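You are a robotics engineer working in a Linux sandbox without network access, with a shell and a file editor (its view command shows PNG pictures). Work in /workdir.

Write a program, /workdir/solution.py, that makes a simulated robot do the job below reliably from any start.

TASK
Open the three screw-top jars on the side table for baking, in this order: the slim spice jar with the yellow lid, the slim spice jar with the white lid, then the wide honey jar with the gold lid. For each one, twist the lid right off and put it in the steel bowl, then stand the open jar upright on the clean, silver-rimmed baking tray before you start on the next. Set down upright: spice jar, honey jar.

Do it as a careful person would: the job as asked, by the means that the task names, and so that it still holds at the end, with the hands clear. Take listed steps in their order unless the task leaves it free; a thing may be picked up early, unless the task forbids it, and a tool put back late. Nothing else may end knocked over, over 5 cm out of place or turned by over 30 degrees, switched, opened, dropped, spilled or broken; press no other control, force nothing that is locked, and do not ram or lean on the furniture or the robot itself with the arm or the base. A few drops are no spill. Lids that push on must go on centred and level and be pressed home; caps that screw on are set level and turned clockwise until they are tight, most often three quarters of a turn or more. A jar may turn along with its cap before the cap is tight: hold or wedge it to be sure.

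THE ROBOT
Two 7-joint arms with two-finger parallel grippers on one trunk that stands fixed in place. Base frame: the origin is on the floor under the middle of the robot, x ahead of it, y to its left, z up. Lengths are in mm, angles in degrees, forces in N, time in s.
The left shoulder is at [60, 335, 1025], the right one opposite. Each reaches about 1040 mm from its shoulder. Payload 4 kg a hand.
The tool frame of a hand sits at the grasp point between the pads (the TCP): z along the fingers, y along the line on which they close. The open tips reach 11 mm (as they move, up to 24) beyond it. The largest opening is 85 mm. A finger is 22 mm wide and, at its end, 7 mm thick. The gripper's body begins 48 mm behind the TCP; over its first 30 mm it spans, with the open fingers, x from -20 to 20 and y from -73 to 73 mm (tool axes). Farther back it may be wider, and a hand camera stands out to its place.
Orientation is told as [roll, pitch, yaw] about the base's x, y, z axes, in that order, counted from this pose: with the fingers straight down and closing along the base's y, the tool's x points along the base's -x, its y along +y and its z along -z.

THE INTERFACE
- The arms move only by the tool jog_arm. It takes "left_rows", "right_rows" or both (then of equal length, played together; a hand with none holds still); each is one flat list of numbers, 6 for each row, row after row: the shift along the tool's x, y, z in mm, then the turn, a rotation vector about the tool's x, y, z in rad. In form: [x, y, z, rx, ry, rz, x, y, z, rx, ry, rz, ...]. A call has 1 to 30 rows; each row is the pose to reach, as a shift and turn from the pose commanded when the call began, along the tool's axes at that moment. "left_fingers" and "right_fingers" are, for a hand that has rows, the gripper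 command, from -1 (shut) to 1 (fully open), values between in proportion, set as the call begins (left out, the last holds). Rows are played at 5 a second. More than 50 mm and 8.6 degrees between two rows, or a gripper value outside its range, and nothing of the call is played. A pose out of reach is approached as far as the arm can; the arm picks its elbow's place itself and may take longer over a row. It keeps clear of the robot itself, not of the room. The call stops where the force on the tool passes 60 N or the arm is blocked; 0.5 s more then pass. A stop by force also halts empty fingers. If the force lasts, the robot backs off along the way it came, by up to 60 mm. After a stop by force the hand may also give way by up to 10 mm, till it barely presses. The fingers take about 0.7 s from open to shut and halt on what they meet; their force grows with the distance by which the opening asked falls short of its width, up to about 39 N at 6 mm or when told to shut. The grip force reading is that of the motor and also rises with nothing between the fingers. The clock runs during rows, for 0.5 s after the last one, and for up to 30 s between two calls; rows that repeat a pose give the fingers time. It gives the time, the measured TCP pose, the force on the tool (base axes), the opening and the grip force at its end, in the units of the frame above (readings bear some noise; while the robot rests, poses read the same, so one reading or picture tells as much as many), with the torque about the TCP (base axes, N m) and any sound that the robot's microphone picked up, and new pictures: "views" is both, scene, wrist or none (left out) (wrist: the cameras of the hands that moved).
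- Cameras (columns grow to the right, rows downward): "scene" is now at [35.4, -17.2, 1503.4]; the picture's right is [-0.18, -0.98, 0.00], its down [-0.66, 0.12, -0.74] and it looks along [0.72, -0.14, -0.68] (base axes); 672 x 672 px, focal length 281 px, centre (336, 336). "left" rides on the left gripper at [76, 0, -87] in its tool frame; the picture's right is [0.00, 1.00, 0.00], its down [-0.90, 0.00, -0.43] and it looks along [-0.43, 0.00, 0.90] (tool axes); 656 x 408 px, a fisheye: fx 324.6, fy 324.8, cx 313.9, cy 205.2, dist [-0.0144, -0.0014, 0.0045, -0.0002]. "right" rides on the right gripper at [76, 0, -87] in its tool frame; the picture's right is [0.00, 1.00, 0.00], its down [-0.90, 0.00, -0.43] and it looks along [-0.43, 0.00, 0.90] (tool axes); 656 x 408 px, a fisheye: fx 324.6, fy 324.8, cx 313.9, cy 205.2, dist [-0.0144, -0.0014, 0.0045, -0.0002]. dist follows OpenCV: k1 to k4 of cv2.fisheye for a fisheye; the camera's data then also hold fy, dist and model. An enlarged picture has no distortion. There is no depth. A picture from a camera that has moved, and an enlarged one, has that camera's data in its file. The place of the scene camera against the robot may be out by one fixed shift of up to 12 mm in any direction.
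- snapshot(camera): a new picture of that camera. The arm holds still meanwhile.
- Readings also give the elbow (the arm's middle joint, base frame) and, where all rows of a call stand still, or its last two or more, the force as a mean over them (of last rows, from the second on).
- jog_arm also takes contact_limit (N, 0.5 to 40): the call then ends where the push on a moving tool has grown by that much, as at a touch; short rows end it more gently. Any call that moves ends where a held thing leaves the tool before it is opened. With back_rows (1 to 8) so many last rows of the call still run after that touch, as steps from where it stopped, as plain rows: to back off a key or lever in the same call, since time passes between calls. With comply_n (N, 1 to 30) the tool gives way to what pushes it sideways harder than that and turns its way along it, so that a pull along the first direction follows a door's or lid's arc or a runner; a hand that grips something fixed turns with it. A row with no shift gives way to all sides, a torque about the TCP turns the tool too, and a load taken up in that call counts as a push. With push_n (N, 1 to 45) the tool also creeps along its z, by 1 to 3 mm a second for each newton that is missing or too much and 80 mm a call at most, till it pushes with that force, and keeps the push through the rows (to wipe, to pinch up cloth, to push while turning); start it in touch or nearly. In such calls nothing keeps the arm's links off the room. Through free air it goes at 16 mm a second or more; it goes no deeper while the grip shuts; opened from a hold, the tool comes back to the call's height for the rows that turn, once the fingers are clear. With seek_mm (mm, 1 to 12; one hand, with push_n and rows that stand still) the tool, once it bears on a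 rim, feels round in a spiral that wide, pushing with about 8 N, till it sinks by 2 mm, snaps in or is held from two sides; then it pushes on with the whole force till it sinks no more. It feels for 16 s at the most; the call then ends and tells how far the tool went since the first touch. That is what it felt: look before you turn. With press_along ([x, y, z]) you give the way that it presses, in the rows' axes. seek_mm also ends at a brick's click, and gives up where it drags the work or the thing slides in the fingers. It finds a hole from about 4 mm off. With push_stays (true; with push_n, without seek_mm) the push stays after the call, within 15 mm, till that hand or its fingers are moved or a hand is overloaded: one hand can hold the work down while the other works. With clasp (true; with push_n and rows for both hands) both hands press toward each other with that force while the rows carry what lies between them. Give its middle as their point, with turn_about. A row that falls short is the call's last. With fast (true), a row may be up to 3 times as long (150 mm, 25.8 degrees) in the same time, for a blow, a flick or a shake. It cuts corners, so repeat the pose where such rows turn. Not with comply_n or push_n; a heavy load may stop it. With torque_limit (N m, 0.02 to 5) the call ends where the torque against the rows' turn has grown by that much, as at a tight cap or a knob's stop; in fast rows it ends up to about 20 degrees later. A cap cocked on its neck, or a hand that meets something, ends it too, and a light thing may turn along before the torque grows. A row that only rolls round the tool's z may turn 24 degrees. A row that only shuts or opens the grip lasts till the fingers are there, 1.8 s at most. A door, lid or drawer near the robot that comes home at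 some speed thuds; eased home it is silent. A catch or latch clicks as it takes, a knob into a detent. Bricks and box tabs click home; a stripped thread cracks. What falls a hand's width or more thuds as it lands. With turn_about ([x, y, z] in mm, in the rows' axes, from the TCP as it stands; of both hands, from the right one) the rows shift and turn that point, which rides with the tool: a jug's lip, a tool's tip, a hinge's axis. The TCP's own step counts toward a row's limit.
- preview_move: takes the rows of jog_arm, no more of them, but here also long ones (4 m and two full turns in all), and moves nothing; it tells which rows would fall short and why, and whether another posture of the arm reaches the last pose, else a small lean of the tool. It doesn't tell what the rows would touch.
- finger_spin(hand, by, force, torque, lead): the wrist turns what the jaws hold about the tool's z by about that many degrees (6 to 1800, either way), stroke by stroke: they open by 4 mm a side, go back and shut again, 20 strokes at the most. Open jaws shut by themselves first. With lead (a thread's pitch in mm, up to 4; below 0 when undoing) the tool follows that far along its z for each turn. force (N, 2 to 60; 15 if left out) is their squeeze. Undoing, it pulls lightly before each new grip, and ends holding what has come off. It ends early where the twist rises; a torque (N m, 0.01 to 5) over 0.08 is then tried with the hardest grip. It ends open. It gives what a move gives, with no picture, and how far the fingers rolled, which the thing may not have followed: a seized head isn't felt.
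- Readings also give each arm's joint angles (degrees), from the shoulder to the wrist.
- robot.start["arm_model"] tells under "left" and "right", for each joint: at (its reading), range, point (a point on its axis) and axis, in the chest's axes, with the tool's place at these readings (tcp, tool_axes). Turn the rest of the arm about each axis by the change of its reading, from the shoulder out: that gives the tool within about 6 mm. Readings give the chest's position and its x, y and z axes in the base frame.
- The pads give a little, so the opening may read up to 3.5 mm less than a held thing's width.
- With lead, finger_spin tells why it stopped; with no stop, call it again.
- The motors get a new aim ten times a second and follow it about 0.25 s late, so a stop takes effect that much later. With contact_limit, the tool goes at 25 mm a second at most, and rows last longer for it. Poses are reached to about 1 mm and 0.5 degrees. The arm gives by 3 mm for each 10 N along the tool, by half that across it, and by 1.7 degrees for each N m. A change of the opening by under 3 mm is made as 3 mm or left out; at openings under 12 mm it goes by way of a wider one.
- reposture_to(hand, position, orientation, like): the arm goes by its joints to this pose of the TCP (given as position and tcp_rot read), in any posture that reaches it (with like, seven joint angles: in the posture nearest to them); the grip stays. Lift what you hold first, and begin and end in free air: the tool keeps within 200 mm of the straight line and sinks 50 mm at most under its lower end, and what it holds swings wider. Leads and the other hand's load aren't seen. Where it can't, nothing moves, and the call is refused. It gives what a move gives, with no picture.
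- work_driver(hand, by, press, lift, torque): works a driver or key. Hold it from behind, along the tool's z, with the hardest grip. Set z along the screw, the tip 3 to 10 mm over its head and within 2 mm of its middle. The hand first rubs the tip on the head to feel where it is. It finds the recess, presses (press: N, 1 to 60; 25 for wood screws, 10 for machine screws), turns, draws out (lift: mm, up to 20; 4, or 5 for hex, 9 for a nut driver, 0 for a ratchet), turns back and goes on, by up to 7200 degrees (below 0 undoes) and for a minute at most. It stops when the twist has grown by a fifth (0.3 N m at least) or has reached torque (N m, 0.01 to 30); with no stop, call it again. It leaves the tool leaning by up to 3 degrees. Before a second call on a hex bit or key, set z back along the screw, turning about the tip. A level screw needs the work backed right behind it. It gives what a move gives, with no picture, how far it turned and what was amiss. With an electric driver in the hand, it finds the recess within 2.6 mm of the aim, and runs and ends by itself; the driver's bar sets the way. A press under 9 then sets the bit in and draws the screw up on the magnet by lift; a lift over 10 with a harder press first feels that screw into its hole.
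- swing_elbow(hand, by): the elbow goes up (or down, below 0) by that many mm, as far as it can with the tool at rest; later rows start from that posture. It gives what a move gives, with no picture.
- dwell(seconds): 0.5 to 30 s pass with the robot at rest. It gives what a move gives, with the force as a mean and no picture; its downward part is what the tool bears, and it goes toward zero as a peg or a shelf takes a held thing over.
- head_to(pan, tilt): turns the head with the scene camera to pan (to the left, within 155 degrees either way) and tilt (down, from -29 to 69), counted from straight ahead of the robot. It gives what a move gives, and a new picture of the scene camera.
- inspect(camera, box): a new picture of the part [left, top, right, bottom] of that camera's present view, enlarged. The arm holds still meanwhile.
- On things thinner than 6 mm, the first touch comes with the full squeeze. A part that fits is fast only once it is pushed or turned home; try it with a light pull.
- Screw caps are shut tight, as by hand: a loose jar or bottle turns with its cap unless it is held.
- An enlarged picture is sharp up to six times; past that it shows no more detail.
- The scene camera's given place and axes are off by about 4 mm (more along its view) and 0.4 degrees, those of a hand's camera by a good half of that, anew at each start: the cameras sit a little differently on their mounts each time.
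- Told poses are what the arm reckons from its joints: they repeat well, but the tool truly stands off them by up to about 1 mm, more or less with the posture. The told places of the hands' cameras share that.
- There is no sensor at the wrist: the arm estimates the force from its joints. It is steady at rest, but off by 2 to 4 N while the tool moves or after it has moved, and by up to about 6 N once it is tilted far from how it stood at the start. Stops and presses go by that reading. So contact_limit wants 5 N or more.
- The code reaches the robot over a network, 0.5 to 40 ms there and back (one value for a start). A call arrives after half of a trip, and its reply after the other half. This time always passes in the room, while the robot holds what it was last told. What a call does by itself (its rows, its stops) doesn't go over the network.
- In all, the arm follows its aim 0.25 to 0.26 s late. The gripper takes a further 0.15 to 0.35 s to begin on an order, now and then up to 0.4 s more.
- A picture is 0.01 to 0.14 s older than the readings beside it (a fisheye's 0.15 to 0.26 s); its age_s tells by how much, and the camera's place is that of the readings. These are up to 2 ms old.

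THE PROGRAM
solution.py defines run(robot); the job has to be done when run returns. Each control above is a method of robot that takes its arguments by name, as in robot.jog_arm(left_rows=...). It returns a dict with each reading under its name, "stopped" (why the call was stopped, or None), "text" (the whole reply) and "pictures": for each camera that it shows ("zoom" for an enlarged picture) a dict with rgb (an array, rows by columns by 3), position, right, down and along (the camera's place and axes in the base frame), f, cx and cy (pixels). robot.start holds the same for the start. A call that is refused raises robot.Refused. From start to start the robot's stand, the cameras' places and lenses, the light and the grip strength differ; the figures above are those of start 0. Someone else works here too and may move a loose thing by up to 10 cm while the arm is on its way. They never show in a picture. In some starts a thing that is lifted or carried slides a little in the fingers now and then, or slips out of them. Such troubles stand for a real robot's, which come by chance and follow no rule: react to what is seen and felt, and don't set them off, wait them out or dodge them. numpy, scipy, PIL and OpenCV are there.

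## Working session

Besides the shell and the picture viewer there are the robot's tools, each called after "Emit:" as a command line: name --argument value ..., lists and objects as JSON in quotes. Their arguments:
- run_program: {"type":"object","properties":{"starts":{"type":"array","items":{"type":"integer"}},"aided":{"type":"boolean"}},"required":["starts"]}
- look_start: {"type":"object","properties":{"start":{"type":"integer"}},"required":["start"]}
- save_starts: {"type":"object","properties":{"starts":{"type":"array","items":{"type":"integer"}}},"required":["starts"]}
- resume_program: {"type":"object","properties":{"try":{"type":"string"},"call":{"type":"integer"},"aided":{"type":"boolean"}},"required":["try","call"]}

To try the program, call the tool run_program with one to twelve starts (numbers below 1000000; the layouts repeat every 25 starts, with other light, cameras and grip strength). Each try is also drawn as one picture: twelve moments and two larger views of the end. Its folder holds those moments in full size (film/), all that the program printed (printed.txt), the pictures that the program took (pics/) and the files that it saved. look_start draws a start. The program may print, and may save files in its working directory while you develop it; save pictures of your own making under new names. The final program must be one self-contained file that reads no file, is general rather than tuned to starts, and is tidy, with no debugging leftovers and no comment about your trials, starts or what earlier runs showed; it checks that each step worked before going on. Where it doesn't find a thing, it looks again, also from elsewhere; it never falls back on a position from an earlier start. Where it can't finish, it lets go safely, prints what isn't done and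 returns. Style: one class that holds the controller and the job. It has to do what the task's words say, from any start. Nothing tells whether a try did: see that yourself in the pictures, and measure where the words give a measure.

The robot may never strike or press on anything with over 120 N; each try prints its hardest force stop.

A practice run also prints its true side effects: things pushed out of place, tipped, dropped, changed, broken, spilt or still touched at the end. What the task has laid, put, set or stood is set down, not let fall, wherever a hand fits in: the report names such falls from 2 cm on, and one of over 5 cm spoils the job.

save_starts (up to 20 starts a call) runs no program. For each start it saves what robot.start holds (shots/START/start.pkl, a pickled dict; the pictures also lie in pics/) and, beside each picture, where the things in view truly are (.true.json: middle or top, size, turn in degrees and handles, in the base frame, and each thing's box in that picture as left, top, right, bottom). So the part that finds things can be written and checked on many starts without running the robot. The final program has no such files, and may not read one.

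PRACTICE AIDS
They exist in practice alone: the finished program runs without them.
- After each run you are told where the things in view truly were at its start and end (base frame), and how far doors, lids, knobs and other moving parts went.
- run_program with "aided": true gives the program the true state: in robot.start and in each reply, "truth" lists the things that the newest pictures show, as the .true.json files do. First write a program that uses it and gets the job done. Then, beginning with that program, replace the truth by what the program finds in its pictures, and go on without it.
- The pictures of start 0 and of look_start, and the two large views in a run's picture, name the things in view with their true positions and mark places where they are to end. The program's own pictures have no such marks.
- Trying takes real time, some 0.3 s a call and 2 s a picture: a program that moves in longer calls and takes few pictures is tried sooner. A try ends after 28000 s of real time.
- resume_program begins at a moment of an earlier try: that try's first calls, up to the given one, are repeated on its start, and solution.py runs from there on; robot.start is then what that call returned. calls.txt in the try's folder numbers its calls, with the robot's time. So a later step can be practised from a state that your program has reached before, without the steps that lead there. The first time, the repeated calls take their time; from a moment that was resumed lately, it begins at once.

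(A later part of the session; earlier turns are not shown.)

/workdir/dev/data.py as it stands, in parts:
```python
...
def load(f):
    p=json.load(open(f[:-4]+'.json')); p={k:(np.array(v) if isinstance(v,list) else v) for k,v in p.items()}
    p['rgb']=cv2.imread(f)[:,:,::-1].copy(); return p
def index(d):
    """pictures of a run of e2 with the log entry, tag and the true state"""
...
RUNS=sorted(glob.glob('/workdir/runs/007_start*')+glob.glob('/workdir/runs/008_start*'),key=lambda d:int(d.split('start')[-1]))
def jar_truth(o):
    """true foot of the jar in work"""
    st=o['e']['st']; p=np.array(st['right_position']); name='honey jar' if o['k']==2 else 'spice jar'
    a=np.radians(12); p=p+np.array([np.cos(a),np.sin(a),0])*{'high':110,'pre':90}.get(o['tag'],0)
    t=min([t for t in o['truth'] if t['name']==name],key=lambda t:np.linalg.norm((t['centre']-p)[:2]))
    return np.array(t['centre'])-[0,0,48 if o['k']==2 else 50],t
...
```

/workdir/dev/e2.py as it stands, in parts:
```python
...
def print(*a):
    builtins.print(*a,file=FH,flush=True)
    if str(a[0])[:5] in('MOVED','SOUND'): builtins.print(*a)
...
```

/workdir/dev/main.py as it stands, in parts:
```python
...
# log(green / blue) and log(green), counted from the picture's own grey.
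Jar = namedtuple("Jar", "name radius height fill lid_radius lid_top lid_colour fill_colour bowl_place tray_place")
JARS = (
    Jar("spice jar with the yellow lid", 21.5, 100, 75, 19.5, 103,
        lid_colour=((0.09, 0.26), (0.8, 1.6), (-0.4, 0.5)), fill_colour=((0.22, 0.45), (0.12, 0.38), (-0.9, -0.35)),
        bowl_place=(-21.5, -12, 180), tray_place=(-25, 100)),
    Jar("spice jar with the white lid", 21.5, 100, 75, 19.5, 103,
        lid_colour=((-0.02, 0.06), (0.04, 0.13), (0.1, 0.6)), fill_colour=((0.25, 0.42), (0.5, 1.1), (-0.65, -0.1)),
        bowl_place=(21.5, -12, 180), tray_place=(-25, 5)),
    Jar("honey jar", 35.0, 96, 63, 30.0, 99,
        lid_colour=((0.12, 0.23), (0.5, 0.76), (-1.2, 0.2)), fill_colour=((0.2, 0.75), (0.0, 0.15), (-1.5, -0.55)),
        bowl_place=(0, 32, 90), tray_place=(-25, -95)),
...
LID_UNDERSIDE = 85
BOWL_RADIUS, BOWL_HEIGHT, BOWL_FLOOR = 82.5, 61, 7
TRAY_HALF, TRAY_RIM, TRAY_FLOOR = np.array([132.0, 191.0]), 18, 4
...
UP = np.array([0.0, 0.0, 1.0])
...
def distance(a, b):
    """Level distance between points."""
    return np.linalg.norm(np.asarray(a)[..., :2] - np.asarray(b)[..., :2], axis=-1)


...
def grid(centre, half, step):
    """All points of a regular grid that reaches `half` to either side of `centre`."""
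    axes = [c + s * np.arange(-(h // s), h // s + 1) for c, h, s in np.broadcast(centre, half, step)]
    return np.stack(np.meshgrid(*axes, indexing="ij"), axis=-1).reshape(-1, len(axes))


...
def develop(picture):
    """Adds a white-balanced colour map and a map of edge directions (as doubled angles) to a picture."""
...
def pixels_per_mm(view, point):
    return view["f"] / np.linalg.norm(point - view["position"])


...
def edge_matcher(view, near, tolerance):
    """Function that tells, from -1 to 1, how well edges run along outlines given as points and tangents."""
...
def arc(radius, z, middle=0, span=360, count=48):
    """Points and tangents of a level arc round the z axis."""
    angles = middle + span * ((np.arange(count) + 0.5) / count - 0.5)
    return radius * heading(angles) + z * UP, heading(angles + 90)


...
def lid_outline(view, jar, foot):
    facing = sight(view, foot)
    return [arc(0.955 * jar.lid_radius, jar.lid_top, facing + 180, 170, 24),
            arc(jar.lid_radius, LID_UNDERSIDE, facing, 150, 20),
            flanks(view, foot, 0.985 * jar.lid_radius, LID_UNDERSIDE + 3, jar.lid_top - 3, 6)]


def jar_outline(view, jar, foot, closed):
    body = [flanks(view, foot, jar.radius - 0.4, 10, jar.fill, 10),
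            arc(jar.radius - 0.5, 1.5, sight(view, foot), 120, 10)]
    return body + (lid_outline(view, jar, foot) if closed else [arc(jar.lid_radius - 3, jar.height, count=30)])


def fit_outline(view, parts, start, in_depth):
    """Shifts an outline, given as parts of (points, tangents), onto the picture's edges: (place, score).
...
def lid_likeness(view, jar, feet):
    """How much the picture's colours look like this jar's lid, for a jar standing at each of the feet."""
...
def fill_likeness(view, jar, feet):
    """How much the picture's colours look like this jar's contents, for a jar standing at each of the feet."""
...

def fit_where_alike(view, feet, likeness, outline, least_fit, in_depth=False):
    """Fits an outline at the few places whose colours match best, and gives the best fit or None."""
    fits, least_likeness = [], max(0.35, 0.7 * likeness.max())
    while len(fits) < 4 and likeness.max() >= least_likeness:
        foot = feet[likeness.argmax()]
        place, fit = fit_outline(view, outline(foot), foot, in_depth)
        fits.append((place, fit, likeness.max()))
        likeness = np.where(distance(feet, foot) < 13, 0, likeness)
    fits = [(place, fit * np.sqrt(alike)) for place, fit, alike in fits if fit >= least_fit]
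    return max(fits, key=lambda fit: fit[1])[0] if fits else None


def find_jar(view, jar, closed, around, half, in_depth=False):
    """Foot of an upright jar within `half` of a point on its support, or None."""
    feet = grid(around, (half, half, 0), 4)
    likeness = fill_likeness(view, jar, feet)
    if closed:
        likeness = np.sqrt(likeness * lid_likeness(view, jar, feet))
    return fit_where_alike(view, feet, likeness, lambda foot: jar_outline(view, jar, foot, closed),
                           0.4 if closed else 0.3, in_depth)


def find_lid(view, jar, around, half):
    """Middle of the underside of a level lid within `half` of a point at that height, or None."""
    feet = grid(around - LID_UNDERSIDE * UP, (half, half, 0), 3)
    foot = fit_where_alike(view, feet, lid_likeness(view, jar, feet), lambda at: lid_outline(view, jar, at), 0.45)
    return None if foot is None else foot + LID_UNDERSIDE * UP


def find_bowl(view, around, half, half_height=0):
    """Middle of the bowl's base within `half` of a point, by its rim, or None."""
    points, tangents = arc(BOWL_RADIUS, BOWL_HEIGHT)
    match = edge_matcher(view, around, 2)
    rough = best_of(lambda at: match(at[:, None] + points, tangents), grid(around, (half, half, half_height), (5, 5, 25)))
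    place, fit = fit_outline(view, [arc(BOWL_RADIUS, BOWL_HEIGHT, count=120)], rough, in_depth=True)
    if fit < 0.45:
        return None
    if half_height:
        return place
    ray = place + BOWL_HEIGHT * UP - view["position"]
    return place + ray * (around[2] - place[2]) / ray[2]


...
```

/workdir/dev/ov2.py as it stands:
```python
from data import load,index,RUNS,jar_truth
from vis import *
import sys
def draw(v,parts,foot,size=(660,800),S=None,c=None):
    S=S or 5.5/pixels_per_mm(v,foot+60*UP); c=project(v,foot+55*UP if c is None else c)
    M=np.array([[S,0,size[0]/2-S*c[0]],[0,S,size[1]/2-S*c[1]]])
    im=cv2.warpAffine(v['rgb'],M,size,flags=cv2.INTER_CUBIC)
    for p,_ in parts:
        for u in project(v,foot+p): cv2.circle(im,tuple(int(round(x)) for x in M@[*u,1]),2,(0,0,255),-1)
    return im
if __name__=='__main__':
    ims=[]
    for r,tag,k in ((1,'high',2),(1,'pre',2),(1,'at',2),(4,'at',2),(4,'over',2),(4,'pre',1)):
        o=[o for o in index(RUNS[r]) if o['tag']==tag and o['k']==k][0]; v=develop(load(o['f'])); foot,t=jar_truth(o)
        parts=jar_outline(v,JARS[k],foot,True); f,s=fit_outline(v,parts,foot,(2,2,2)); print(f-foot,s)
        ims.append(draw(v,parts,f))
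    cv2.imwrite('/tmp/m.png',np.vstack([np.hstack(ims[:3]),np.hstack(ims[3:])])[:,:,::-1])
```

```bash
        lowest = self.ground(self.jars[jar])[2] + GRIP_HEIGHT - 10
        touched_at = np.inf
        for _ in range(3):
            position = self.pose("right")[0]
            if self.move("right", (*position[:2], lowest), step=4, touch=TOUCH):
                return
            height = self.pose("right")[0][2]
            if height < lowest + 14 or height > touched_at - 2:
                return
            touched_at = height

    def hold_for_opening(self, jar):
        """Ends with the jar standing on the table in the right hand, where the left hand can twist its lid."""
        for _ in range(ATTEMPTS):
            if not self.held["right"]:
                self.grasp(jar)
            if not self.route_to_work_spot(jar):
                return
            if not self.carry(jar, 20, self.route_to_work_spot):
                self.withdraw(jar)
        raise RuntimeError(f"the {jar.name} couldn't be brought in reach of the left hand")

    def put_on_tray(self, jar):
        for _ in range(ATTEMPTS):
            if not self.held["right"]:
                self.grasp(jar)
            self.carry(jar, 42, self.route_to_tray)
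            self.withdraw(jar)
            foot = find_jar(self.look("right"), jar, False, self.ground(self.jars[jar]), 40)
            if foot is not None:
                self.jars[jar] = foot
            self.rest("right")
            if foot is None:
                self.survey()
            if self.inside_tray(self.jars[jar]) > jar.radius + 12:
                self.on_tray.add(jar)
                return
        raise RuntimeError(f"the {jar.name} couldn't be put on the tray")

    # ---- lids

    def centre_over_lid(self, jar, lid, yaw):
        """Middle of a lid, from two pictures at `yaw` +- 45 degrees: the turn shows the camera's own error."""
        seen, axes = [], []
        for turn in (45, -45):
            self.move("left", lid + 85 * UP, yaw + turn, step=45, opening=2 * jar.lid_radius + 20)
            seen.append(find_lid(self.look("left"), jar, lid, 12))
            axes.append(self.pose("left")[1])
        if seen[0] is None or seen[1] is None:
            return lid
        error = np.r_[np.linalg.solve((axes[0] - axes[1])[:2, :2], (seen[0] - seen[1])[:2]), 0]
        if np.linalg.norm(error) > 10:
            return lid
        self.left_camera_error += error
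        return seen[0] - axes[0] @ error

    def feel_lid(self, jar, lid):
        """Height of the underside of a lid on its jar, from a touch on its top with shut fingers."""
        to_tcp = jar.lid_top - LID_UNDERSIDE + tip_length(0)
        self.move("left", lid + (to_tcp + 22) * UP, opening=0)
        if self.move("left", lid + (to_tcp - 14) * UP, step=3, touch=TOUCH):
            raise RuntimeError(f"the lid of the {jar.name} isn't where it was seen")
        height = self.pose("left")[0][2] - to_tcp
        self.shift("left", 12 * UP)
        self.set_fingers("left", 2 * jar.lid_radius + 20)
        return height

    def twist_lid_off(self, jar):
        """Turns the lid by quarter turns until it lifts freely. Ends with it well above the jar."""
        lid = self.centre_over_lid(jar, self.ground(self.jars[jar]) + LID_UNDERSIDE * UP, self.grip_yaw)
        lid[2] = self.feel_lid(jar, lid)
        self.table += lid[2] - LID_UNDERSIDE - self.ground(lid)[2]
        self.table_felt, self.jars[jar] = True, lid
        grip = lid + (3 + tip_length(2 * jar.lid_radius)) * UP
        for stroke in range(12):
            self.move("left", grip, self.grip_yaw - 45, step=8)
            self.set_fingers("left", 0)
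            if not (self.grips("left", jar.lid_radius) and self.grips("right", jar.radius)):
                raise RuntimeError(f"the fingers lost hold of the {jar.name} or its lid")
            self.held["left"] = jar
            grip = grip + (stroke < 5) * UP  # the thread rises by about 1 mm in a quarter turn
            self.move("left", grip, self.grip_yaw + 45, tied=True)
            if stroke and self.lift_if_free(grip):
                self.opened.add(jar)
                return
            self.held["left"] = None
            self.set_fingers("left", 2 * jar.lid_radius + 14)
        raise RuntimeError(f"the lid of the {jar.name} doesn't come off")

    def lift_if_free(self, grip):
        """Pulls lightly at the lid, and lifts it off unless the jar comes along."""
        apart = self.pose("left")[0][2] - self.pose("right")[0][2]
        self.move("left", grip + 5 * UP, tied=True)
        if self.pose("left")[0][2] - self.pose("right")[0][2] - apart > 3.3:
            if self.move("left", grip + 30 * UP, step=6, touch=12, tied=True) or self.readings["left_width"] < 30:
                return True
        self.move("left", grip, step=6, tied=True)
        return False

    def hover_over_bowl(self):
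        """Takes the left hand over the bowl, following it if it has been moved, and gives the picture from there."""
        self.move("left", self.above(self.pose("left")[0], LID_TRAVEL_HEIGHT))
        for _ in range(ATTEMPTS):
            if not self.move("left", self.above(self.bowl - (20, 0, 0), LID_TRAVEL_HEIGHT), 0):
                continue
            view, expected = self.look("left"), self.above(self.bowl, 0)
            self.bowl = find_bowl(view, expected, 130)
            if self.bowl is None:
                self.move("left", *self.rest_pose("left"))
                self.bowl = self.search("bowl", lambda v, at: find_bowl(v, at, 200), expected)
            elif distance(self.bowl, expected) < 25:
                return view
        raise RuntimeError("the bowl doesn't stay in place")

    def lay_lid_in_bowl(self, jar):
        """Sets the held lid down in the bowl, beside the others. Tells whether it was still held when it got there."""
        for _ in range(ATTEMPTS):
            self.hover_over_bowl()
            bowl, (dx, dy, yaw) = self.above(self.bowl, 0), jar.bowl_place
            rest = bowl + (dx, dy, BOWL_FLOOR + 3 + tip_length(2 * jar.lid_radius))
            self.move("left", rest + 110 * UP, yaw - 180)
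            again = find_bowl(self.look("left"), bowl, 110)
            if again is None or distance(again, bowl) < 8:
                break
        held = self.grips("left", jar.lid_radius) and self.move("left", rest + 30 * UP, step=25)
        for _ in range(3):
            if held and self.pose("left")[0][2] > rest[2] + 8:
                self.move("left", rest - 6 * UP, step=4, touch=TOUCH)
        held = held and self.grips("left", jar.lid_radius)
        self.held["left"] = None
        self.set_fingers("left", 2 * jar.lid_radius + 9)
        self.shift("left", 70 * UP, step=20)
        return held

    def put_lid_in_bowl(self, jar):
        for _ in range(ATTEMPTS):
            laid = self.lay_lid_in_bowl(jar)
            seen = find_lid(self.hover_over_bowl(), jar, self.above(self.bowl, BOWL_FLOOR), 55) is not None
            stray = None if seen else self.find_stray_lid(jar)
            if stray is None:
                if not (seen or laid):
                    raise RuntimeError(f"the lid of the {jar.name} slipped and is nowhere to be seen")
                self.lids_in_bowl.add(jar)
                return self.rest("left")
            self.pick_up_lid(jar, stray)
        raise RuntimeError(f"the lid of the {jar.name} couldn't be put in the bowl")

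    def find_stray_lid(self, jar):
        """Looks for a lid that has slipped: on its jar, then on the table with the right hand out of the way."""
        mouth = self.ground(self.jars[jar]) + (LID_UNDERSIDE + 5) * UP
        self.move("left", mouth + 100 * UP, self.grip_yaw, opening=85)
        lid = find_lid(self.look("left"), jar, mouth, 10)
        if lid is not None:
            return lid
        if self.held["right"]:
            self.rest("left")
            self.withdraw(jar)
            self.rest("right")
        for place, height in product((self.jars[jar], self.bowl), (220, 300)):
            self.move("left", self.above(place - (40, 0, 0), height), 0)
            lid = find_lid(self.look("left"), jar, self.above(place, 0), 260)
            if lid is not None and distance(lid, self.bowl) > BOWL_RADIUS - 20:
                return self.ground(lid)
        return None

    def pick_up_lid(self, jar, lid):
        """Takes a lid that lies loose on the table or on its jar with the left hand."""
        opening, to_tcp = 2 * jar.lid_radius + 20, 3 + tip_length(2 * jar.lid_radius)
        if lid[2] > self.table + LID_UNDERSIDE:
            lid = self.centre_over_lid(jar, lid, self.grip_yaw)
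            lid[2], yaw = self.feel_lid(jar, lid + 8 * UP), self.grip_yaw
        else:
            self.move("left", self.above(lid, LID_TRAVEL_HEIGHT), 0, opening=opening)
            closer = find_lid(self.look("left"), jar, lid, 20)
            lid = lid if closer is None else closer
            yaws = np.arange(-120, 91, 15)
            paths = np.array([[(*lid + height * UP, yaw) for height in (LID_TRAVEL_HEIGHT, to_tcp)] for yaw in yaws])
            *position, yaw = self.choose_path("left", paths, np.abs(yaws), "pick up the lid", opening=opening)[0]
            self.move("left", position, yaw)
        self.move("left", lid + (to_tcp + 25) * UP, yaw)
        self.move("left", lid + to_tcp * UP, step=4, touch=TOUCH)
        self.set_fingers("left", 0)
        self.held["left"] = jar
        self.shift("left", 30 * UP, step=6, touch=12)

    # ---- the end

    def check_result(self):
        """Looks once more, and takes back what no longer holds."""
        self.survey()
        self.on_tray = {jar for jar in JARS if self.inside_tray(self.jars[jar]) > jar.radius + 5}

    def let_go(self):
        """Sets down what the hands hold, opens them and takes them clear, as far as that is possible."""
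        def free_left():
            jar = self.held["left"]
            if jar in self.opened:
                self.move("left", self.above(self.pose("left")[0], LID_TRAVEL_HEIGHT))
                self.move("left", self.above(self.bowl, LID_TRAVEL_HEIGHT), 0)
                self.move("left", self.above(self.bowl, 20), step=5, touch=TOUCH)
            self.held["left"] = None
            self.set_fingers("left", min(self.readings["left_width"] + 14, 85))
            self.rest("left")

        def free_right():
            jar = self.held["right"]
            if jar:
                self.stand_down(jar)
            if self.pose("right")[0][2] < self.table + 100:
                self.withdraw(jar or JARS[-1])
            self.rest("right")

        for release in (free_left, free_right) if self.table else ():
            try:
                release()
            except (RuntimeError, self.robot.Refused) as trouble:
                print(f"While letting go: {trouble}")


def run(robot):
    JarOpener(robot).run()
E
cat > dev/trace.py <<'E'


# ---- development trace
import builtins, json, time
np.set_printoptions(precision=1, suppress=True, linewidth=250)
_F = open('out.txt', 'w')
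def _log(*a): builtins.print(*a, file=_F, flush=True)
def _short(x):
    if isinstance(x, Jar): return x.name.split()[-2]
    if isinstance(x, dict): return 'view'
    if callable(x): return 'fn'
    if isinstance(x, np.ndarray) and x.size > 16: return 'arr%s' % (x.shape,)
    if isinstance(x, (list, tuple)):
        try: return str(np.array(x, float)).replace('\n', '')
        except Exception: return 'seq'
    return str(x).replace('\n', '')
def _wrap(fn, name, skip=0, enter=False):
    def w(*a, **k):
        s = name + '(' + ', '.join([_short(x) for x in a[skip:]] + [f'{n}={_short(v)}' for n, v in k.items()]) + ')'
        if enter: _log('>>', s)
        t = time.process_time(); r = fn(*a, **k)
        if not enter or r is not None: _log('     =', s, '->', _short(r), '%.1fs' % (time.process_time() - t))
        return r
    return w
for _n in 'find_jar find_lid find_bowl find_tray measure_slide'.split(): globals()[_n] = _wrap(globals()[_n], _n)
for _n in 'survey grasp withdraw carry stand_down twist_lid_off put_lid_in_bowl lay_lid_in_bowl find_stray_lid pick_up_lid put_on_tray let_go centre_over_lid feel_lid lift_if_free close_in_on'.split():
    setattr(JarOpener, _n, _wrap(getattr(JarOpener, _n), _n, 1, True))
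for _n in 'choose_path can_follow way_is_free'.split(): setattr(JarOpener, _n, _wrap(getattr(JarOpener, _n), _n, 1))
_call = JarOpener.call; _N = [0]
def _traced(self, control, **k):
    r = _call(self, control, **k); _N[0] += 1; t = self.readings
    h = k.get('hand') or ('left' if 'left_rows' in k else 'right' if 'right_rows' in k else None)
    s = f"{_N[0]:3d} t={t['time_s']:.1f} {control} {k.get('camera', '')}"
    if h: s += f"{h} p={t[h+'_position']} r={t[h+'_tcp_rot']} F={t[h+'_contact_force']} w={t[h+'_width']} q={np.round(t[h+'_joint angles']).astype(int).tolist()}"
    if r['stopped']: s += ' STOP ' + r['stopped'][:150]
    s += ''.join(' SOUND ' + l for l in r['text'].split('\n') if 'sound' in l)
    _log(s)
    if r.get('pictures') and r.get('truth'):
        _log('       truth', '; '.join(f"{o['name']} {np.array(o.get('centre', o.get('top')))} {o.get('tilt', '')}" for o in r['truth'] if o['name'] not in ('floured tray', 'cooling rack')))
    return r
JarOpener.call = _traced
E
cat dev/main.py dev/trace.py > solution.py; python3 -c "
import ast;ast.parse(open('solution.py').read())"; wc dev/main.py; python3 --version
cat > dev/t5.py <<'E'
from data import load,index,RUNS,jar_truth
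from main import *
import collections,time,sys
np.set_printoptions(precision=1,suppress=True,linewidth=200)
S=collections.defaultdict(list); rng=np.random.default_rng(0); OFF=np.load('off_right.npy')
def rec(key,r,true):
    S[key].append(np.full(3,np.nan) if r is None else r-true)
for n,d in list(enumerate(RUNS))[int(sys.argv[1])::2]:
    I=index(d); T=I[1]['truth']
    T0=sorted([t for t in T if t['name'] in('spice jar','honey jar')],key=lambda t:-t['centre'][1]); F=[np.r_[t['centre'][:2],690] for t in T0]
    B=np.r_[[t for t in T if t['name']=='steel bowl'][0]['centre'][:2],690]; TR=np.r_[[t for t in T if t['name']=='baking tray' and 'top' in t][0]['top'][:2],0]
    for o in I:
        if o['tag'] in('scene','opened','carry','spot'): continue
        v=develop(load(o['f'])); k=o['k']; tag=o['tag']
        if tag=='zoom':
            a=np.array([760,0,700.]); b=find_bowl(v,a,380,100); rec('zbowl',b,B); a[2]=b[2]
            rec('ztray',find_tray(v,a,300),TR)
            for j in range(3): rec(('zjar',j),find_jar(v,JARS[j],True,a,400),F[j])
            for j in range(3): rec(('NEG open on tray',j),find_jar(v,JARS[j],False,TR+[0,-100,694],150),F[j])
            for j in range(3): rec(('NEG lid',j),find_lid(v,JARS[j],F[0],260),F[j])
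        if tag=='end':
            rec('ebowl',find_bowl(v,B,150),B); rec('etray',find_tray(v,TR+[0,0,690],140),TR)
            for j in range(3):
                p=TR+[-20,(100,5,-95)[j],694]; rec(('ejar',j),find_jar(v,JARS[j],False,p,150),p)
                rec(('NEG closed',j),find_jar(v,JARS[j],True,np.array([760,0,690.]),400),p)
                rec(('elid',j),find_lid(v,JARS[j],B+7*UP,55),B+np.r_[JARS[j].bowl_place[:2],7])
        if tag in('high','pre','at'):
            f=jar_truth(o)[0]; e={'high':[15,15,25 if k==0 else 3],'pre':[5,5,4],'at':[4,4,3]}[tag]
            rec((tag,k),find_jar(v,JARS[k],True,f+rng.uniform(-1,1,3)*e,{'high':60,'pre':40,'at':16}[tag],True),f+OFF[n])
            if tag!='at':
                for j in range(k+1,3): rec((tag,k,'nb',j),find_jar(v,JARS[j],True,F[j],130,True),F[j]+OFF[n])
        if tag=='over':
            f=jar_truth(o)[0]+85*UP; rec((tag,k),find_lid(v,JARS[k],f+np.r_[rng.uniform(-4,4,2),0],12),f)
        if tag in('bowl','lidin'):
            rec((tag,k),find_bowl(v,B+np.r_[rng.uniform(-14,14,2),0],130),B)
        if tag=='lidin':
            for j in range(3): rec(('lid' if j<=k else 'NEG lid in',j),find_lid(v,JARS[j],B+7*UP,55),B+np.r_[JARS[j].bowl_place[:2],7])
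        if tag=='away':
            p=TR+[-20,(100,5,-95)[k],694]; rec((tag,k),find_jar(v,JARS[k],False,p,40),p)
import pickle; pickle.dump(dict(S),open(f'/tmp/S{sys.argv[1]}.pkl','wb'))
E
cat > dev/t5s.py <<'E'
import pickle,numpy as np,warnings; warnings.simplefilter('ignore')
np.set_printoptions(precision=1,suppress=True,linewidth=200)
A,B=[pickle.load(open(f'/tmp/S{i}.pkl','rb')) for i in (0,1)]
for k in sorted(A,key=str):
    v=np.array(A[k]+B[k]); print(f'{str(k):28s} found {np.isfinite(v[:,0]).sum()}/{len(v)} min',np.nanmin(v,0),'med',np.nanmedian(v,0),'max',np.nanmax(v,0))
E
cd dev; export OMP_NUM_THREADS=1; time (python3 t5.py 0 & python3 t5.py 1; wait); python3 t5s.py
```

```text
  901  5513 46479 dev/main.py
Python 3.13.15
('NEG closed', 0)            found 0/18 min [nan nan nan] med [nan nan nan] max [nan nan nan]
('NEG closed', 1)            found 12/18 min [ 3.9 -9.5 -4. ] med [ 7.5 -0.7 -4. ] max [17.5  8.6 -4. ]
('NEG closed', 2)            found 0/18 min [nan nan nan] med [nan nan nan] max [nan nan nan]
('NEG lid in', 1)            found 2/18 min [-45.3  -0.3   0. ] med [-44.9  -0.2   0. ] max [-44.6  -0.1   0. ]
('NEG lid in', 2)            found 0/36 min [nan nan nan] med [nan nan nan] max [nan nan nan]
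('NEG lid', 0)               found 18/18 min [67.3 -0.8  0. ] med [75.4  7.5  0. ] max [88.3 17.6  0. ]
('NEG lid', 1)               found 18/18 min [ 66.8 -16.7   0. ] med [77.  -7.4  0. ] max [87.6  1.8  0. ]
('NEG lid', 2)               found 2/18 min [ 78.3 -21.4   0. ] med [ 81.8 -18.4   0. ] max [ 85.2 -15.4   0. ]
('NEG open on tray', 0)      found 0/18 min [nan nan nan] med [nan nan nan] max [nan nan nan]
('NEG open on tray', 1)      found 0/18 min [nan nan nan] med [nan nan nan] max [nan nan nan]
('NEG open on tray', 2)      found 0/18 min [nan nan nan] med [nan nan nan] max [nan nan nan]
('at', 0)                    found 18/18 min [-1.8 -0.9  0.2] med [-0.8 -0.3  0.9] max [0.1 0.4 1.8]
('at', 1)                    found 18/18 min [-1.6 -0.7  0.7] med [-1.1 -0.2  1. ] max [-0.8  0.1  1.7]
('at', 2)                    found 18/18 min [-0.4 -0.7 -0.8] med [ 0.8  0.1 -0.2] max [1.5 1.1 0.3]
('away', 0)                  found 18/18 min [-14.   -6.7   0. ] med [1.6 1.4 0. ] max [7.  4.1 0. ]
('away', 1)                  found 18/18 min [-4.8 -4.5  0. ] med [1.8 1.6 0. ] max [8.7 4.7 0. ]
('away', 2)                  found 18/18 min [-5.4 -2.6  0. ] med [1.3 0.3 0. ] max [6.5 4.5 0. ]
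('bowl', 0)                  found 18/18 min [-2.8 -2.7  0. ] med [-0.4  0.1  0. ] max [5.2 3.2 0. ]
('bowl', 1)                  found 18/18 min [-3.2 -3.6  0. ] med [-0.7 -0.   0. ] max [4.2 3.3 0. ]
('bowl', 2)                  found 18/18 min [-2.9 -2.9  0. ] med [-0.2  0.7  0. ] max [3.7 4.3 0. ]
('ejar', 0)                  found 18/18 min [-11.8 -11.2   0. ] med [ 7.9 -0.1  0. ] max [18.4  9.5  0. ]
('ejar', 1)                  found 18/18 min [-2.8 -9.8  0. ] med [ 8.  -0.6  0. ] max [18.6  8.6  0. ]
('ejar', 2)                  found 18/18 min [ -4.6 -11.    0. ] med [ 7.  -1.8  0. ] max [16.7  7.1  0. ]
('elid', 0)                  found 18/18 min [-6.9 -8.1  0. ] med [2.7 0.  0. ] max [9.1 9.1 0. ]
('elid', 1)                  found 16/18 min [ -3.4 -11.6   0. ] med [ 3.6 -0.9  0. ] max [12.2  8.5  0. ]
('elid', 2)                  found 18/18 min [-0.1 -5.8  0. ] med [9.6 4.2 0. ] max [22.4 14.9  0. ]
('high', 0)                  found 18/18 min [ 1.3 -0.3 -6.1] med [ 3.7  1.  -3.6] max [ 6.9  6.7 -1.1]
('high', 0, 'nb', 1)         found 18/18 min [-2.2 -3.1 -2.2] med [ 0.2 -1.3 -0.2] max [2.2 3.4 1.5]
('high', 0, 'nb', 2)         found 18/18 min [-0.1 -9.8 -5.9] med [ 3.5 -6.1 -3.7] max [ 6.1 -2.4 -0.7]
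('high', 1)                  found 18/18 min [-2.7 -4.1 -2.3] med [ 0.5 -0.3 -0.9] max [2.8 1.4 1. ]
('high', 1, 'nb', 2)         found 17/18 min [ -1.9 -10.1  -6.7] med [ 3.6 -4.2 -3.1] max [ 8.3 -1.3  0.2]
('high', 2)                  found 18/18 min [ 1.4 -1.2 -4.8] med [ 3.4  0.1 -3.2] max [4.9 2.6 0.2]
('lid', 0)                   found 54/54 min [-5.  -4.4  0. ] med [-1.3  0.6  0. ] max [2.8 4.3 0. ]
('lid', 1)                   found 36/36 min [-5.7 -5.4  0. ] med [-0.9 -0.1  0. ] max [5.3 3.8 0. ]
('lid', 2)                   found 18/18 min [-5.6 -4.6  0. ] med [-1.2 -0.7  0. ] max [3.3 3.6 0. ]
('lidin', 0)                 found 18/18 min [-5.4 -2.2  0. ] med [-2.6  0.6  0. ] max [1.  3.9 0. ]
('lidin', 1)                 found 18/18 min [-5.1 -2.4  0. ] med [-1.7  0.7  0. ] max [1.6 3.3 0. ]
('lidin', 2)                 found 18/18 min [-4.7 -2.7  0. ] med [-1.   1.4  0. ] max [3.2 4.3 0. ]
('over', 0)                  found 18/18 min [-1.8 -2.   0. ] med [0.3 0.2 0. ] max [2.7 3.4 0. ]
('over', 1)                  found 18/18 min [-2.2 -2.5  0. ] med [-0.   0.5  0. ] max [2.9 3.7 0. ]
('over', 2)                  found 16/18 min [-3.2 -2.7  0. ] med [-0.5  0.3  0. ] max [6.8 2.4 0. ]
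('pre', 0)                   found 18/18 min [ 1.8  0.  -2.8] med [ 2.5  1.5 -0.5] max [8.2 3.3 0.5]
('pre', 0, 'nb', 1)          found 18/18 min [ 0.4 -3.3 -2.1] med [ 1.5 -1.2  0. ] max [2.9 0.5 1.6]
('pre', 0, 'nb', 2)          found 0/18 min [nan nan nan] med [nan nan nan] max [nan nan nan]
('pre', 1)                   found 18/18 min [-7.2 -1.1 -3.8] med [-0.5 -0.2  0.8] max [2.  1.2 3.7]
('pre', 1, 'nb', 2)          found 18/18 min [-0.3 -4.7 -3.2] med [ 2.6 -2.7 -0.5] max [ 6.3 -0.3  1.3]
('pre', 2)                   found 18/18 min [ 3.6 -1.2 -5.3] med [ 4.6  0.6 -1.7] max [ 5.6  1.2 -0.3]
('zjar', 0)                  found 18/18 min [-13.  -10.5   3.8] med [-5.  -2.2 10.9] max [ 2.5  6.8 25.1]
('zjar', 1)                  found 18/18 min [-14.8  -9.7   3.8] med [-5.8 -1.1 10.9] max [ 2.5  8.5 25.1]
('zjar', 2)                  found 18/18 min [-15.7  -9.2   3.8] med [-5.3  0.3 10.9] max [ 4.   9.8 25.1]
ebowl                        found 18/18 min [-2.8 -7.   0. ] med [4.6 1.7 0. ] max [11.7 10.7  0. ]
etray                        found 18/18 min [ -8.5 -12.   -0.8] med [ 3.5 -2.2  0. ] max [13.5  8.   0.8]
zbowl                        found 18/18 min [-12.4 -12.4   3.8] med [-4.5 -4.1 10.9] max [ 2.   4.4 25.1]
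ztray                        found 18/18 min [-18.5 -14.5  -1. ] med [-10.2  -4.   -0.1] max [-3.   8.   0.8]
real	1m58.630s
user	3m42.094s
sys	0m8.104s
```

```bash
cd /workdir/dev; cat > /tmp/t.py <<'E'
import sys; sys.path.insert(0,'/workdir/dev')
from data import load,index,RUNS,jar_truth
from ov2 import draw
from main import *
np.set_printoptions(precision=2,suppress=True,linewidth=200)
ims=[]; jar=JARS[2]
for d in RUNS:
    o=[o for o in index(d) if o['tag']=='over' and o['k']==2][0]; v=develop(load(o['f'])); foot=jar_truth(o)[0]
    feet=grid(foot,(12,12,0),3); L=lid_likeness(v,jar,feet)
    f,s=fit_outline(v,lid_outline(v,jar,foot),foot,False); f2,s2=fit_outline(v,lid_outline(v,jar,foot),foot,True)
    print(d[-7:],f-foot,round(s,2),f2-foot,round(s2,2),round(L.max(),2),feet[L.argmax()]-foot)
    ims.append(draw(v,lid_outline(v,jar,foot),f,size=(330,400),S=3.6/pixels_per_mm(v,foot+90*UP),c=foot+88*UP))
cv2.imwrite('/tmp/m.png',np.vstack([np.hstack(ims[i:i+6]) for i in (0,6,12)])[:,:,::-1])
E
python3 /tmp/t.py
```

```text
_start1 [ 9.   -0.28  0.  ] 0.71 [-11.76  -4.15 -21.11] 0.82 0.82 [-6. -3.  0.]
_start2 [-0.94  0.19  0.  ] 0.79 [-14.58  -3.22 -21.31] 0.82 0.92 [-6.  0.  0.]
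_start3 [1.41 2.44 0.  ] 0.79 [-10.99  -0.73 -20.53] 0.85 0.96 [-3.  3.  0.]
_start4 [-1.03  1.12  0.  ] 0.57 [-12.7   -2.61 -19.58] 0.8 0.88 [-6.  3.  0.]
_start5 [3.38 0.19 0.  ] 0.55 [-0.04 -1.55 -6.83] 0.8 0.81 [0. 0. 0.]
_start6 [3.28 0.38 0.  ] 0.64 [ -6.35  -1.74 -11.  ] 0.8 0.73 [-12.  -6.   0.]
_start7 [ 1.5  -2.91  0.  ] 0.69 [-0.46 -3.32 -4.71] 0.8 0.94 [-3. -3.  0.]
_start8 [-1.78  0.94  0.  ] 0.81 [-1.79  0.84 -0.05] 0.81 0.91 [-6.  0.  0.]
_start9 [1.41 1.31 0.  ] 0.7 [-12.28  -1.42 -22.84] 0.84 0.82 [-6.  3.  0.]
start10 [-0.38  0.28  0.  ] 0.76 [ -7.81  -3.16 -11.9 ] 0.8 0.98 [-3.  0.  0.]
start11 [-0.56 -1.41  0.  ] 0.61 [-15.92  -6.31 -24.25] 0.82 0.83 [-6. -3.  0.]
start12 [-1.69 -0.28  0.  ] 0.77 [-3.23 -0.56 -3.7 ] 0.84 0.99 [-6.  0.  0.]
start13 [ 1.31 -0.47  0.  ] 0.59 [-2.39 -1.48 -7.31] 0.83 0.9 [-3.  0.  0.]
start14 [-0.38 -1.12  0.  ] 0.64 [-14.57  -5.4  -22.93] 0.82 0.8 [ 0. -6.  0.]
start15 [-1.31  0.    0.  ] 0.66 [-16.45  -3.2  -24.53] 0.83 0.87 [-6.  0.  0.]
start16 [7.03 2.16 0.  ] 0.62 [-12.48  -3.39 -21.04] 0.79 0.81 [-6.  3.  0.]
start17 [-2.25  0.56  0.  ] 0.74 [-15.6   -2.49 -20.66] 0.8 0.97 [-6.  0.  0.]
start18 [-3.09  0.94  0.  ] 0.82 [-14.91  -1.37 -16.89] 0.82 0.99 [-9.  3.  0.]
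```

View /tmp/m.png

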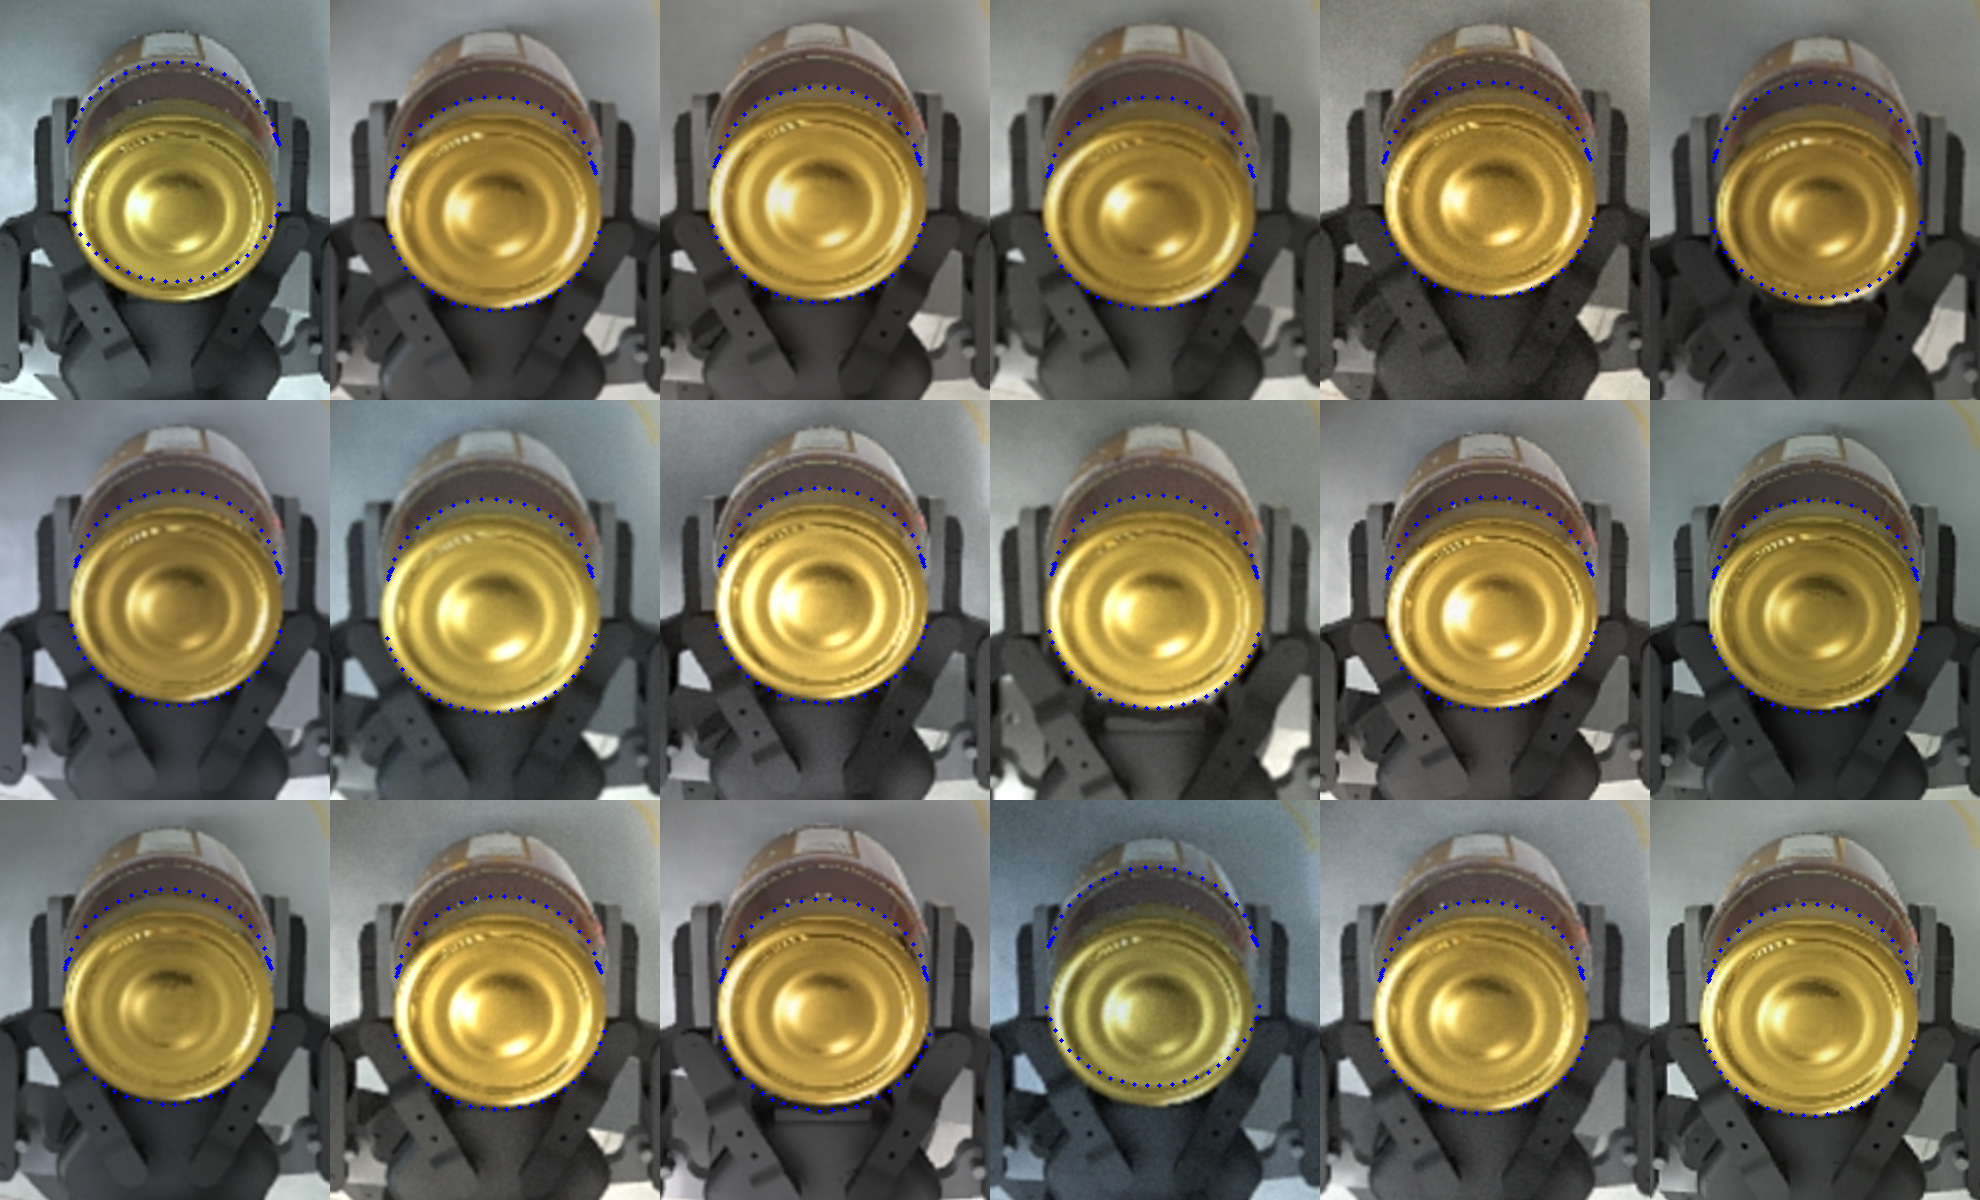

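```bash
cd /workdir/dev; python3 - <<'E'
s=open('main.py').read()
s=s.replace('''"name radius height fill lid_radius lid_top lid_colour fill_colour bowl_place tray_place")''','''"name radius height fill lid_radius lid_top lid_rings lid_colour fill_colour bowl_place tray_place")''')
s=s.replace("19.5, 103,\n","19.5, 103, (),\n").replace("30.0, 99,\n","30.0, 99, (17, 24, 28),\n")
s=s.replace("BOWL_FLOOR = 82.5","BOWL_FLOOR = 83.3")
i=s.index('def fit_where_alike'); j=s.index('def find_bowl')
s=s[:i]+'''def fit_where_alike(view, feet, likeness, outline, least_fit, in_depth=False):
    """Fits an outline at the few of the feet where the colours match best, and gives the best fit or None."""
    alike = likeness(feet)
    best, best_score, least_alike = None, 0, max(0.35, 0.7 * alike.max())
    for _ in range(4):
        if alike.max() < least_alike:
            break
        foot = feet[alike.argmax()]
        alike[distance(feet, foot) < 13] = 0
        place, fit = fit_outline(view, outline(foot), foot, in_depth)
        alike_there = likeness(place[None])[0]
        if fit > least_fit and alike_there > 0.25 and fit * np.sqrt(alike_there) > best_score:
            best, best_score = place, fit * np.sqrt(alike_there)
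    return best


def find_jar(view, jar, closed, around, half, in_depth=False):
    """Foot of an upright jar within `half` of a point on its support, or None."""
    def likeness(feet):
        fill = fill_likeness(view, jar, feet)
        return np.sqrt(fill * lid_likeness(view, jar, feet)) if closed else fill

    return fit_where_alike(view, grid(around, (half, half, 0), 4), likeness,
                           lambda foot: jar_outline(view, jar, foot, closed), 0.4 if closed else 0.3, in_depth)


def find_lid(view, jar, around, half):
    """Middle of the underside of a level lid within `half` of a point at that height, or None."""
    rings = [arc(radius, jar.lid_top, count=24) for radius in jar.lid_rings]
    foot = fit_where_alike(view, grid(around - LID_UNDERSIDE * UP, (half, half, 0), 3),
                           lambda feet: lid_likeness(view, jar, feet),
                           lambda at: lid_outline(view, jar, at) + rings, 0.3 if rings else 0.45)
    return None if foot is None else foot + LID_UNDERSIDE * UP


'''+s[j:]
open('main.py','w').write(s)
E
export OMP_NUM_THREADS=1; time (python3 t5.py 0 & python3 t5.py 1; wait); python3 t5s.py | grep -E "lid|over|zb|found (.|1[0-7])/18"; cd ..; cat dev/main.py dev/trace.py > solution.py
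```

```text
('NEG closed', 0)            found 0/18 min [nan nan nan] med [nan nan nan] max [nan nan nan]
('NEG closed', 1)            found 2/18 min [ 7.7  4.9 -4. ] med [ 8.4  5.5 -4. ] max [ 9.2  6.  -4. ]
('NEG closed', 2)            found 0/18 min [nan nan nan] med [nan nan nan] max [nan nan nan]
('NEG lid in', 1)            found 0/18 min [nan nan nan] med [nan nan nan] max [nan nan nan]
('NEG lid in', 2)            found 0/36 min [nan nan nan] med [nan nan nan] max [nan nan nan]
('NEG lid', 0)               found 18/18 min [67.4 -0.8  0. ] med [75.4  7.5  0. ] max [88.5 17.6  0. ]
('NEG lid', 1)               found 18/18 min [ 66.8 -16.7   0. ] med [77.1 -7.4  0. ] max [87.6  1.8  0. ]
('NEG lid', 2)               found 2/18 min [ 84.  -21.6   0. ] med [ 84.9 -19.4   0. ] max [ 85.9 -17.2   0. ]
('NEG open on tray', 0)      found 0/18 min [nan nan nan] med [nan nan nan] max [nan nan nan]
('NEG open on tray', 1)      found 0/18 min [nan nan nan] med [nan nan nan] max [nan nan nan]
('NEG open on tray', 2)      found 0/18 min [nan nan nan] med [nan nan nan] max [nan nan nan]
('elid', 0)                  found 18/18 min [-6.9 -8.1  0. ] med [2.7 0.  0. ] max [9.1 9.1 0. ]
('elid', 1)                  found 16/18 min [ -3.4 -11.6   0. ] med [ 3.6 -0.9  0. ] max [12.2  8.6  0. ]
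('elid', 2)                  found 18/18 min [-0.1 -5.8  0. ] med [10.4  3.8  0. ] max [23.  15.7  0. ]
('high', 1, 'nb', 2)         found 14/18 min [ -0.1 -37.6 -37.4] med [ 3.6 -4.8 -3.3] max [45.7 -2.7 -1.5]
('lid', 0)                   found 54/54 min [-5.  -4.3  0. ] med [-1.3  0.6  0. ] max [2.8 4.3 0. ]
('lid', 1)                   found 36/36 min [-5.5 -5.2  0. ] med [-0.7 -0.1  0. ] max [5.3 3.8 0. ]
('lid', 2)                   found 18/18 min [-6.3 -2.9  0. ] med [-0.9 -0.4  0. ] max [3.2 4.2 0. ]
('lidin', 0)                 found 18/18 min [-5.4 -2.3  0. ] med [-1.9  0.7  0. ] max [0.9 3.8 0. ]
('lidin', 1)                 found 18/18 min [-5.1 -2.4  0. ] med [-1.7  0.6  0. ] max [1.6 3.3 0. ]
('lidin', 2)                 found 18/18 min [-4.7 -2.6  0. ] med [-0.9  1.3  0. ] max [3.2 4.3 0. ]
('over', 0)                  found 18/18 min [-1.8 -2.   0. ] med [0.2 0.2 0. ] max [2.7 3.4 0. ]
('over', 1)                  found 18/18 min [-2.2 -2.5  0. ] med [-0.   0.5  0. ] max [2.9 3.7 0. ]
('over', 2)                  found 18/18 min [-3.5 -2.5  0. ] med [0.1 0.4 0. ] max [3.5 2.6 0. ]
('pre', 0, 'nb', 2)          found 0/18 min [nan nan nan] med [nan nan nan] max [nan nan nan]
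zbowl                        found 18/18 min [ -6.9 -27.5 -33.8] med [ 0.8 -1.8  3.8] max [ 7.5  6.6 19.5]
real	2m40.461s
user	4m55.529s
sys	0m18.135s
```

```bash
cd /workdir/dev; cat > /tmp/t.py <<'E'
import sys; sys.path.insert(0,'/workdir/dev')
from data import load,index,RUNS,jar_truth
from ov2 import draw
from main import *
np.set_printoptions(precision=2,suppress=True,linewidth=200)
ims=[]
for d in RUNS:
    I=index(d); v=develop(load(I[1]['f'])); B=np.r_[[t for t in I[1]['truth'] if t['name']=='steel bowl'][0]['centre'][:2],690]
    b=find_bowl(v,np.array([760,0,700.]),380,100)
    parts=[arc(BOWL_RADIUS,61,count=120)]
    f,s=fit_outline(v,parts,B,True); s0=edge_matcher(v,b,0)(b+parts[0][0],parts[0][1])
    print(d[-7:],b-B,round(s0,2),f-B,round(s,2))
    if abs(b[2]-690)>14: ims.append(draw(v,[arc(BOWL_RADIUS,61)],b,size=(660,660),S=3.3/pixels_per_mm(v,b+60*UP)))
cv2.imwrite('/tmp/m.png',np.hstack(ims[:3])[:,:,::-1])
E
python3 /tmp/t.py
```

```text
_start1 [-0.63 -2.22  4.77] 0.78 [-1.16 -2.52  5.53] 0.78
_start2 [-6.94  6.65 11.37] 0.81 [-6.75  6.73 11.14] 0.81
_start3 [-5.47 -3.36 19.5 ] 0.77 [-4.52 -3.02 18.21] 0.77
_start4 [-1.23  2.85 13.12] 0.77 [-2.    2.48 14.16] 0.77
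_start5 [-1.49 -4.1  -0.95] 0.81 [-0.8  -3.83 -1.83] 0.81
_start6 [ 2.57 -1.33 -0.04] 0.77 [ 2.9  -1.25 -0.44] 0.77
_start7 [ 1.3  -3.49  3.4 ] 0.75 [ 1.83 -3.28  2.69] 0.75
_start8 [-0.63  0.94 -2.67] 0.83 [-0.7   0.94 -2.67] 0.83
_start9 [ 2.18 -3.54  7.26] 0.77 [ 1.59 -3.71  7.91] 0.77
start10 [  6.23 -27.52 -33.78] 0.56 [ 1.67 -9.9   2.53] 0.67
start11 [-2.77  6.21  4.25] 0.78 [-2.94  6.1   4.36] 0.78
start12 [ 0.39 -6.85 12.33] 0.79 [ 1.02 -6.61 11.64] 0.79
start13 [ 4.91  1.73 -1.53] 0.77 [ 4.42  1.48 -0.86] 0.77
start14 [3.56 1.85 3.12] 0.8 [3.42 1.83 3.29] 0.8
start15 [ 5.56 -6.78  0.15] 0.78 [ 5.87 -6.56 -0.27] 0.78
start16 [2.17 5.26 9.43] 0.77 [ 1.69  5.08 10.14] 0.77
start17 [ 7.52  3.8  -3.02] 0.78 [ 7.27  3.65 -2.7 ] 0.78
start18 [-3.56 -6.86  9.73] 0.78 [-3.48 -6.79  9.55] 0.78
```

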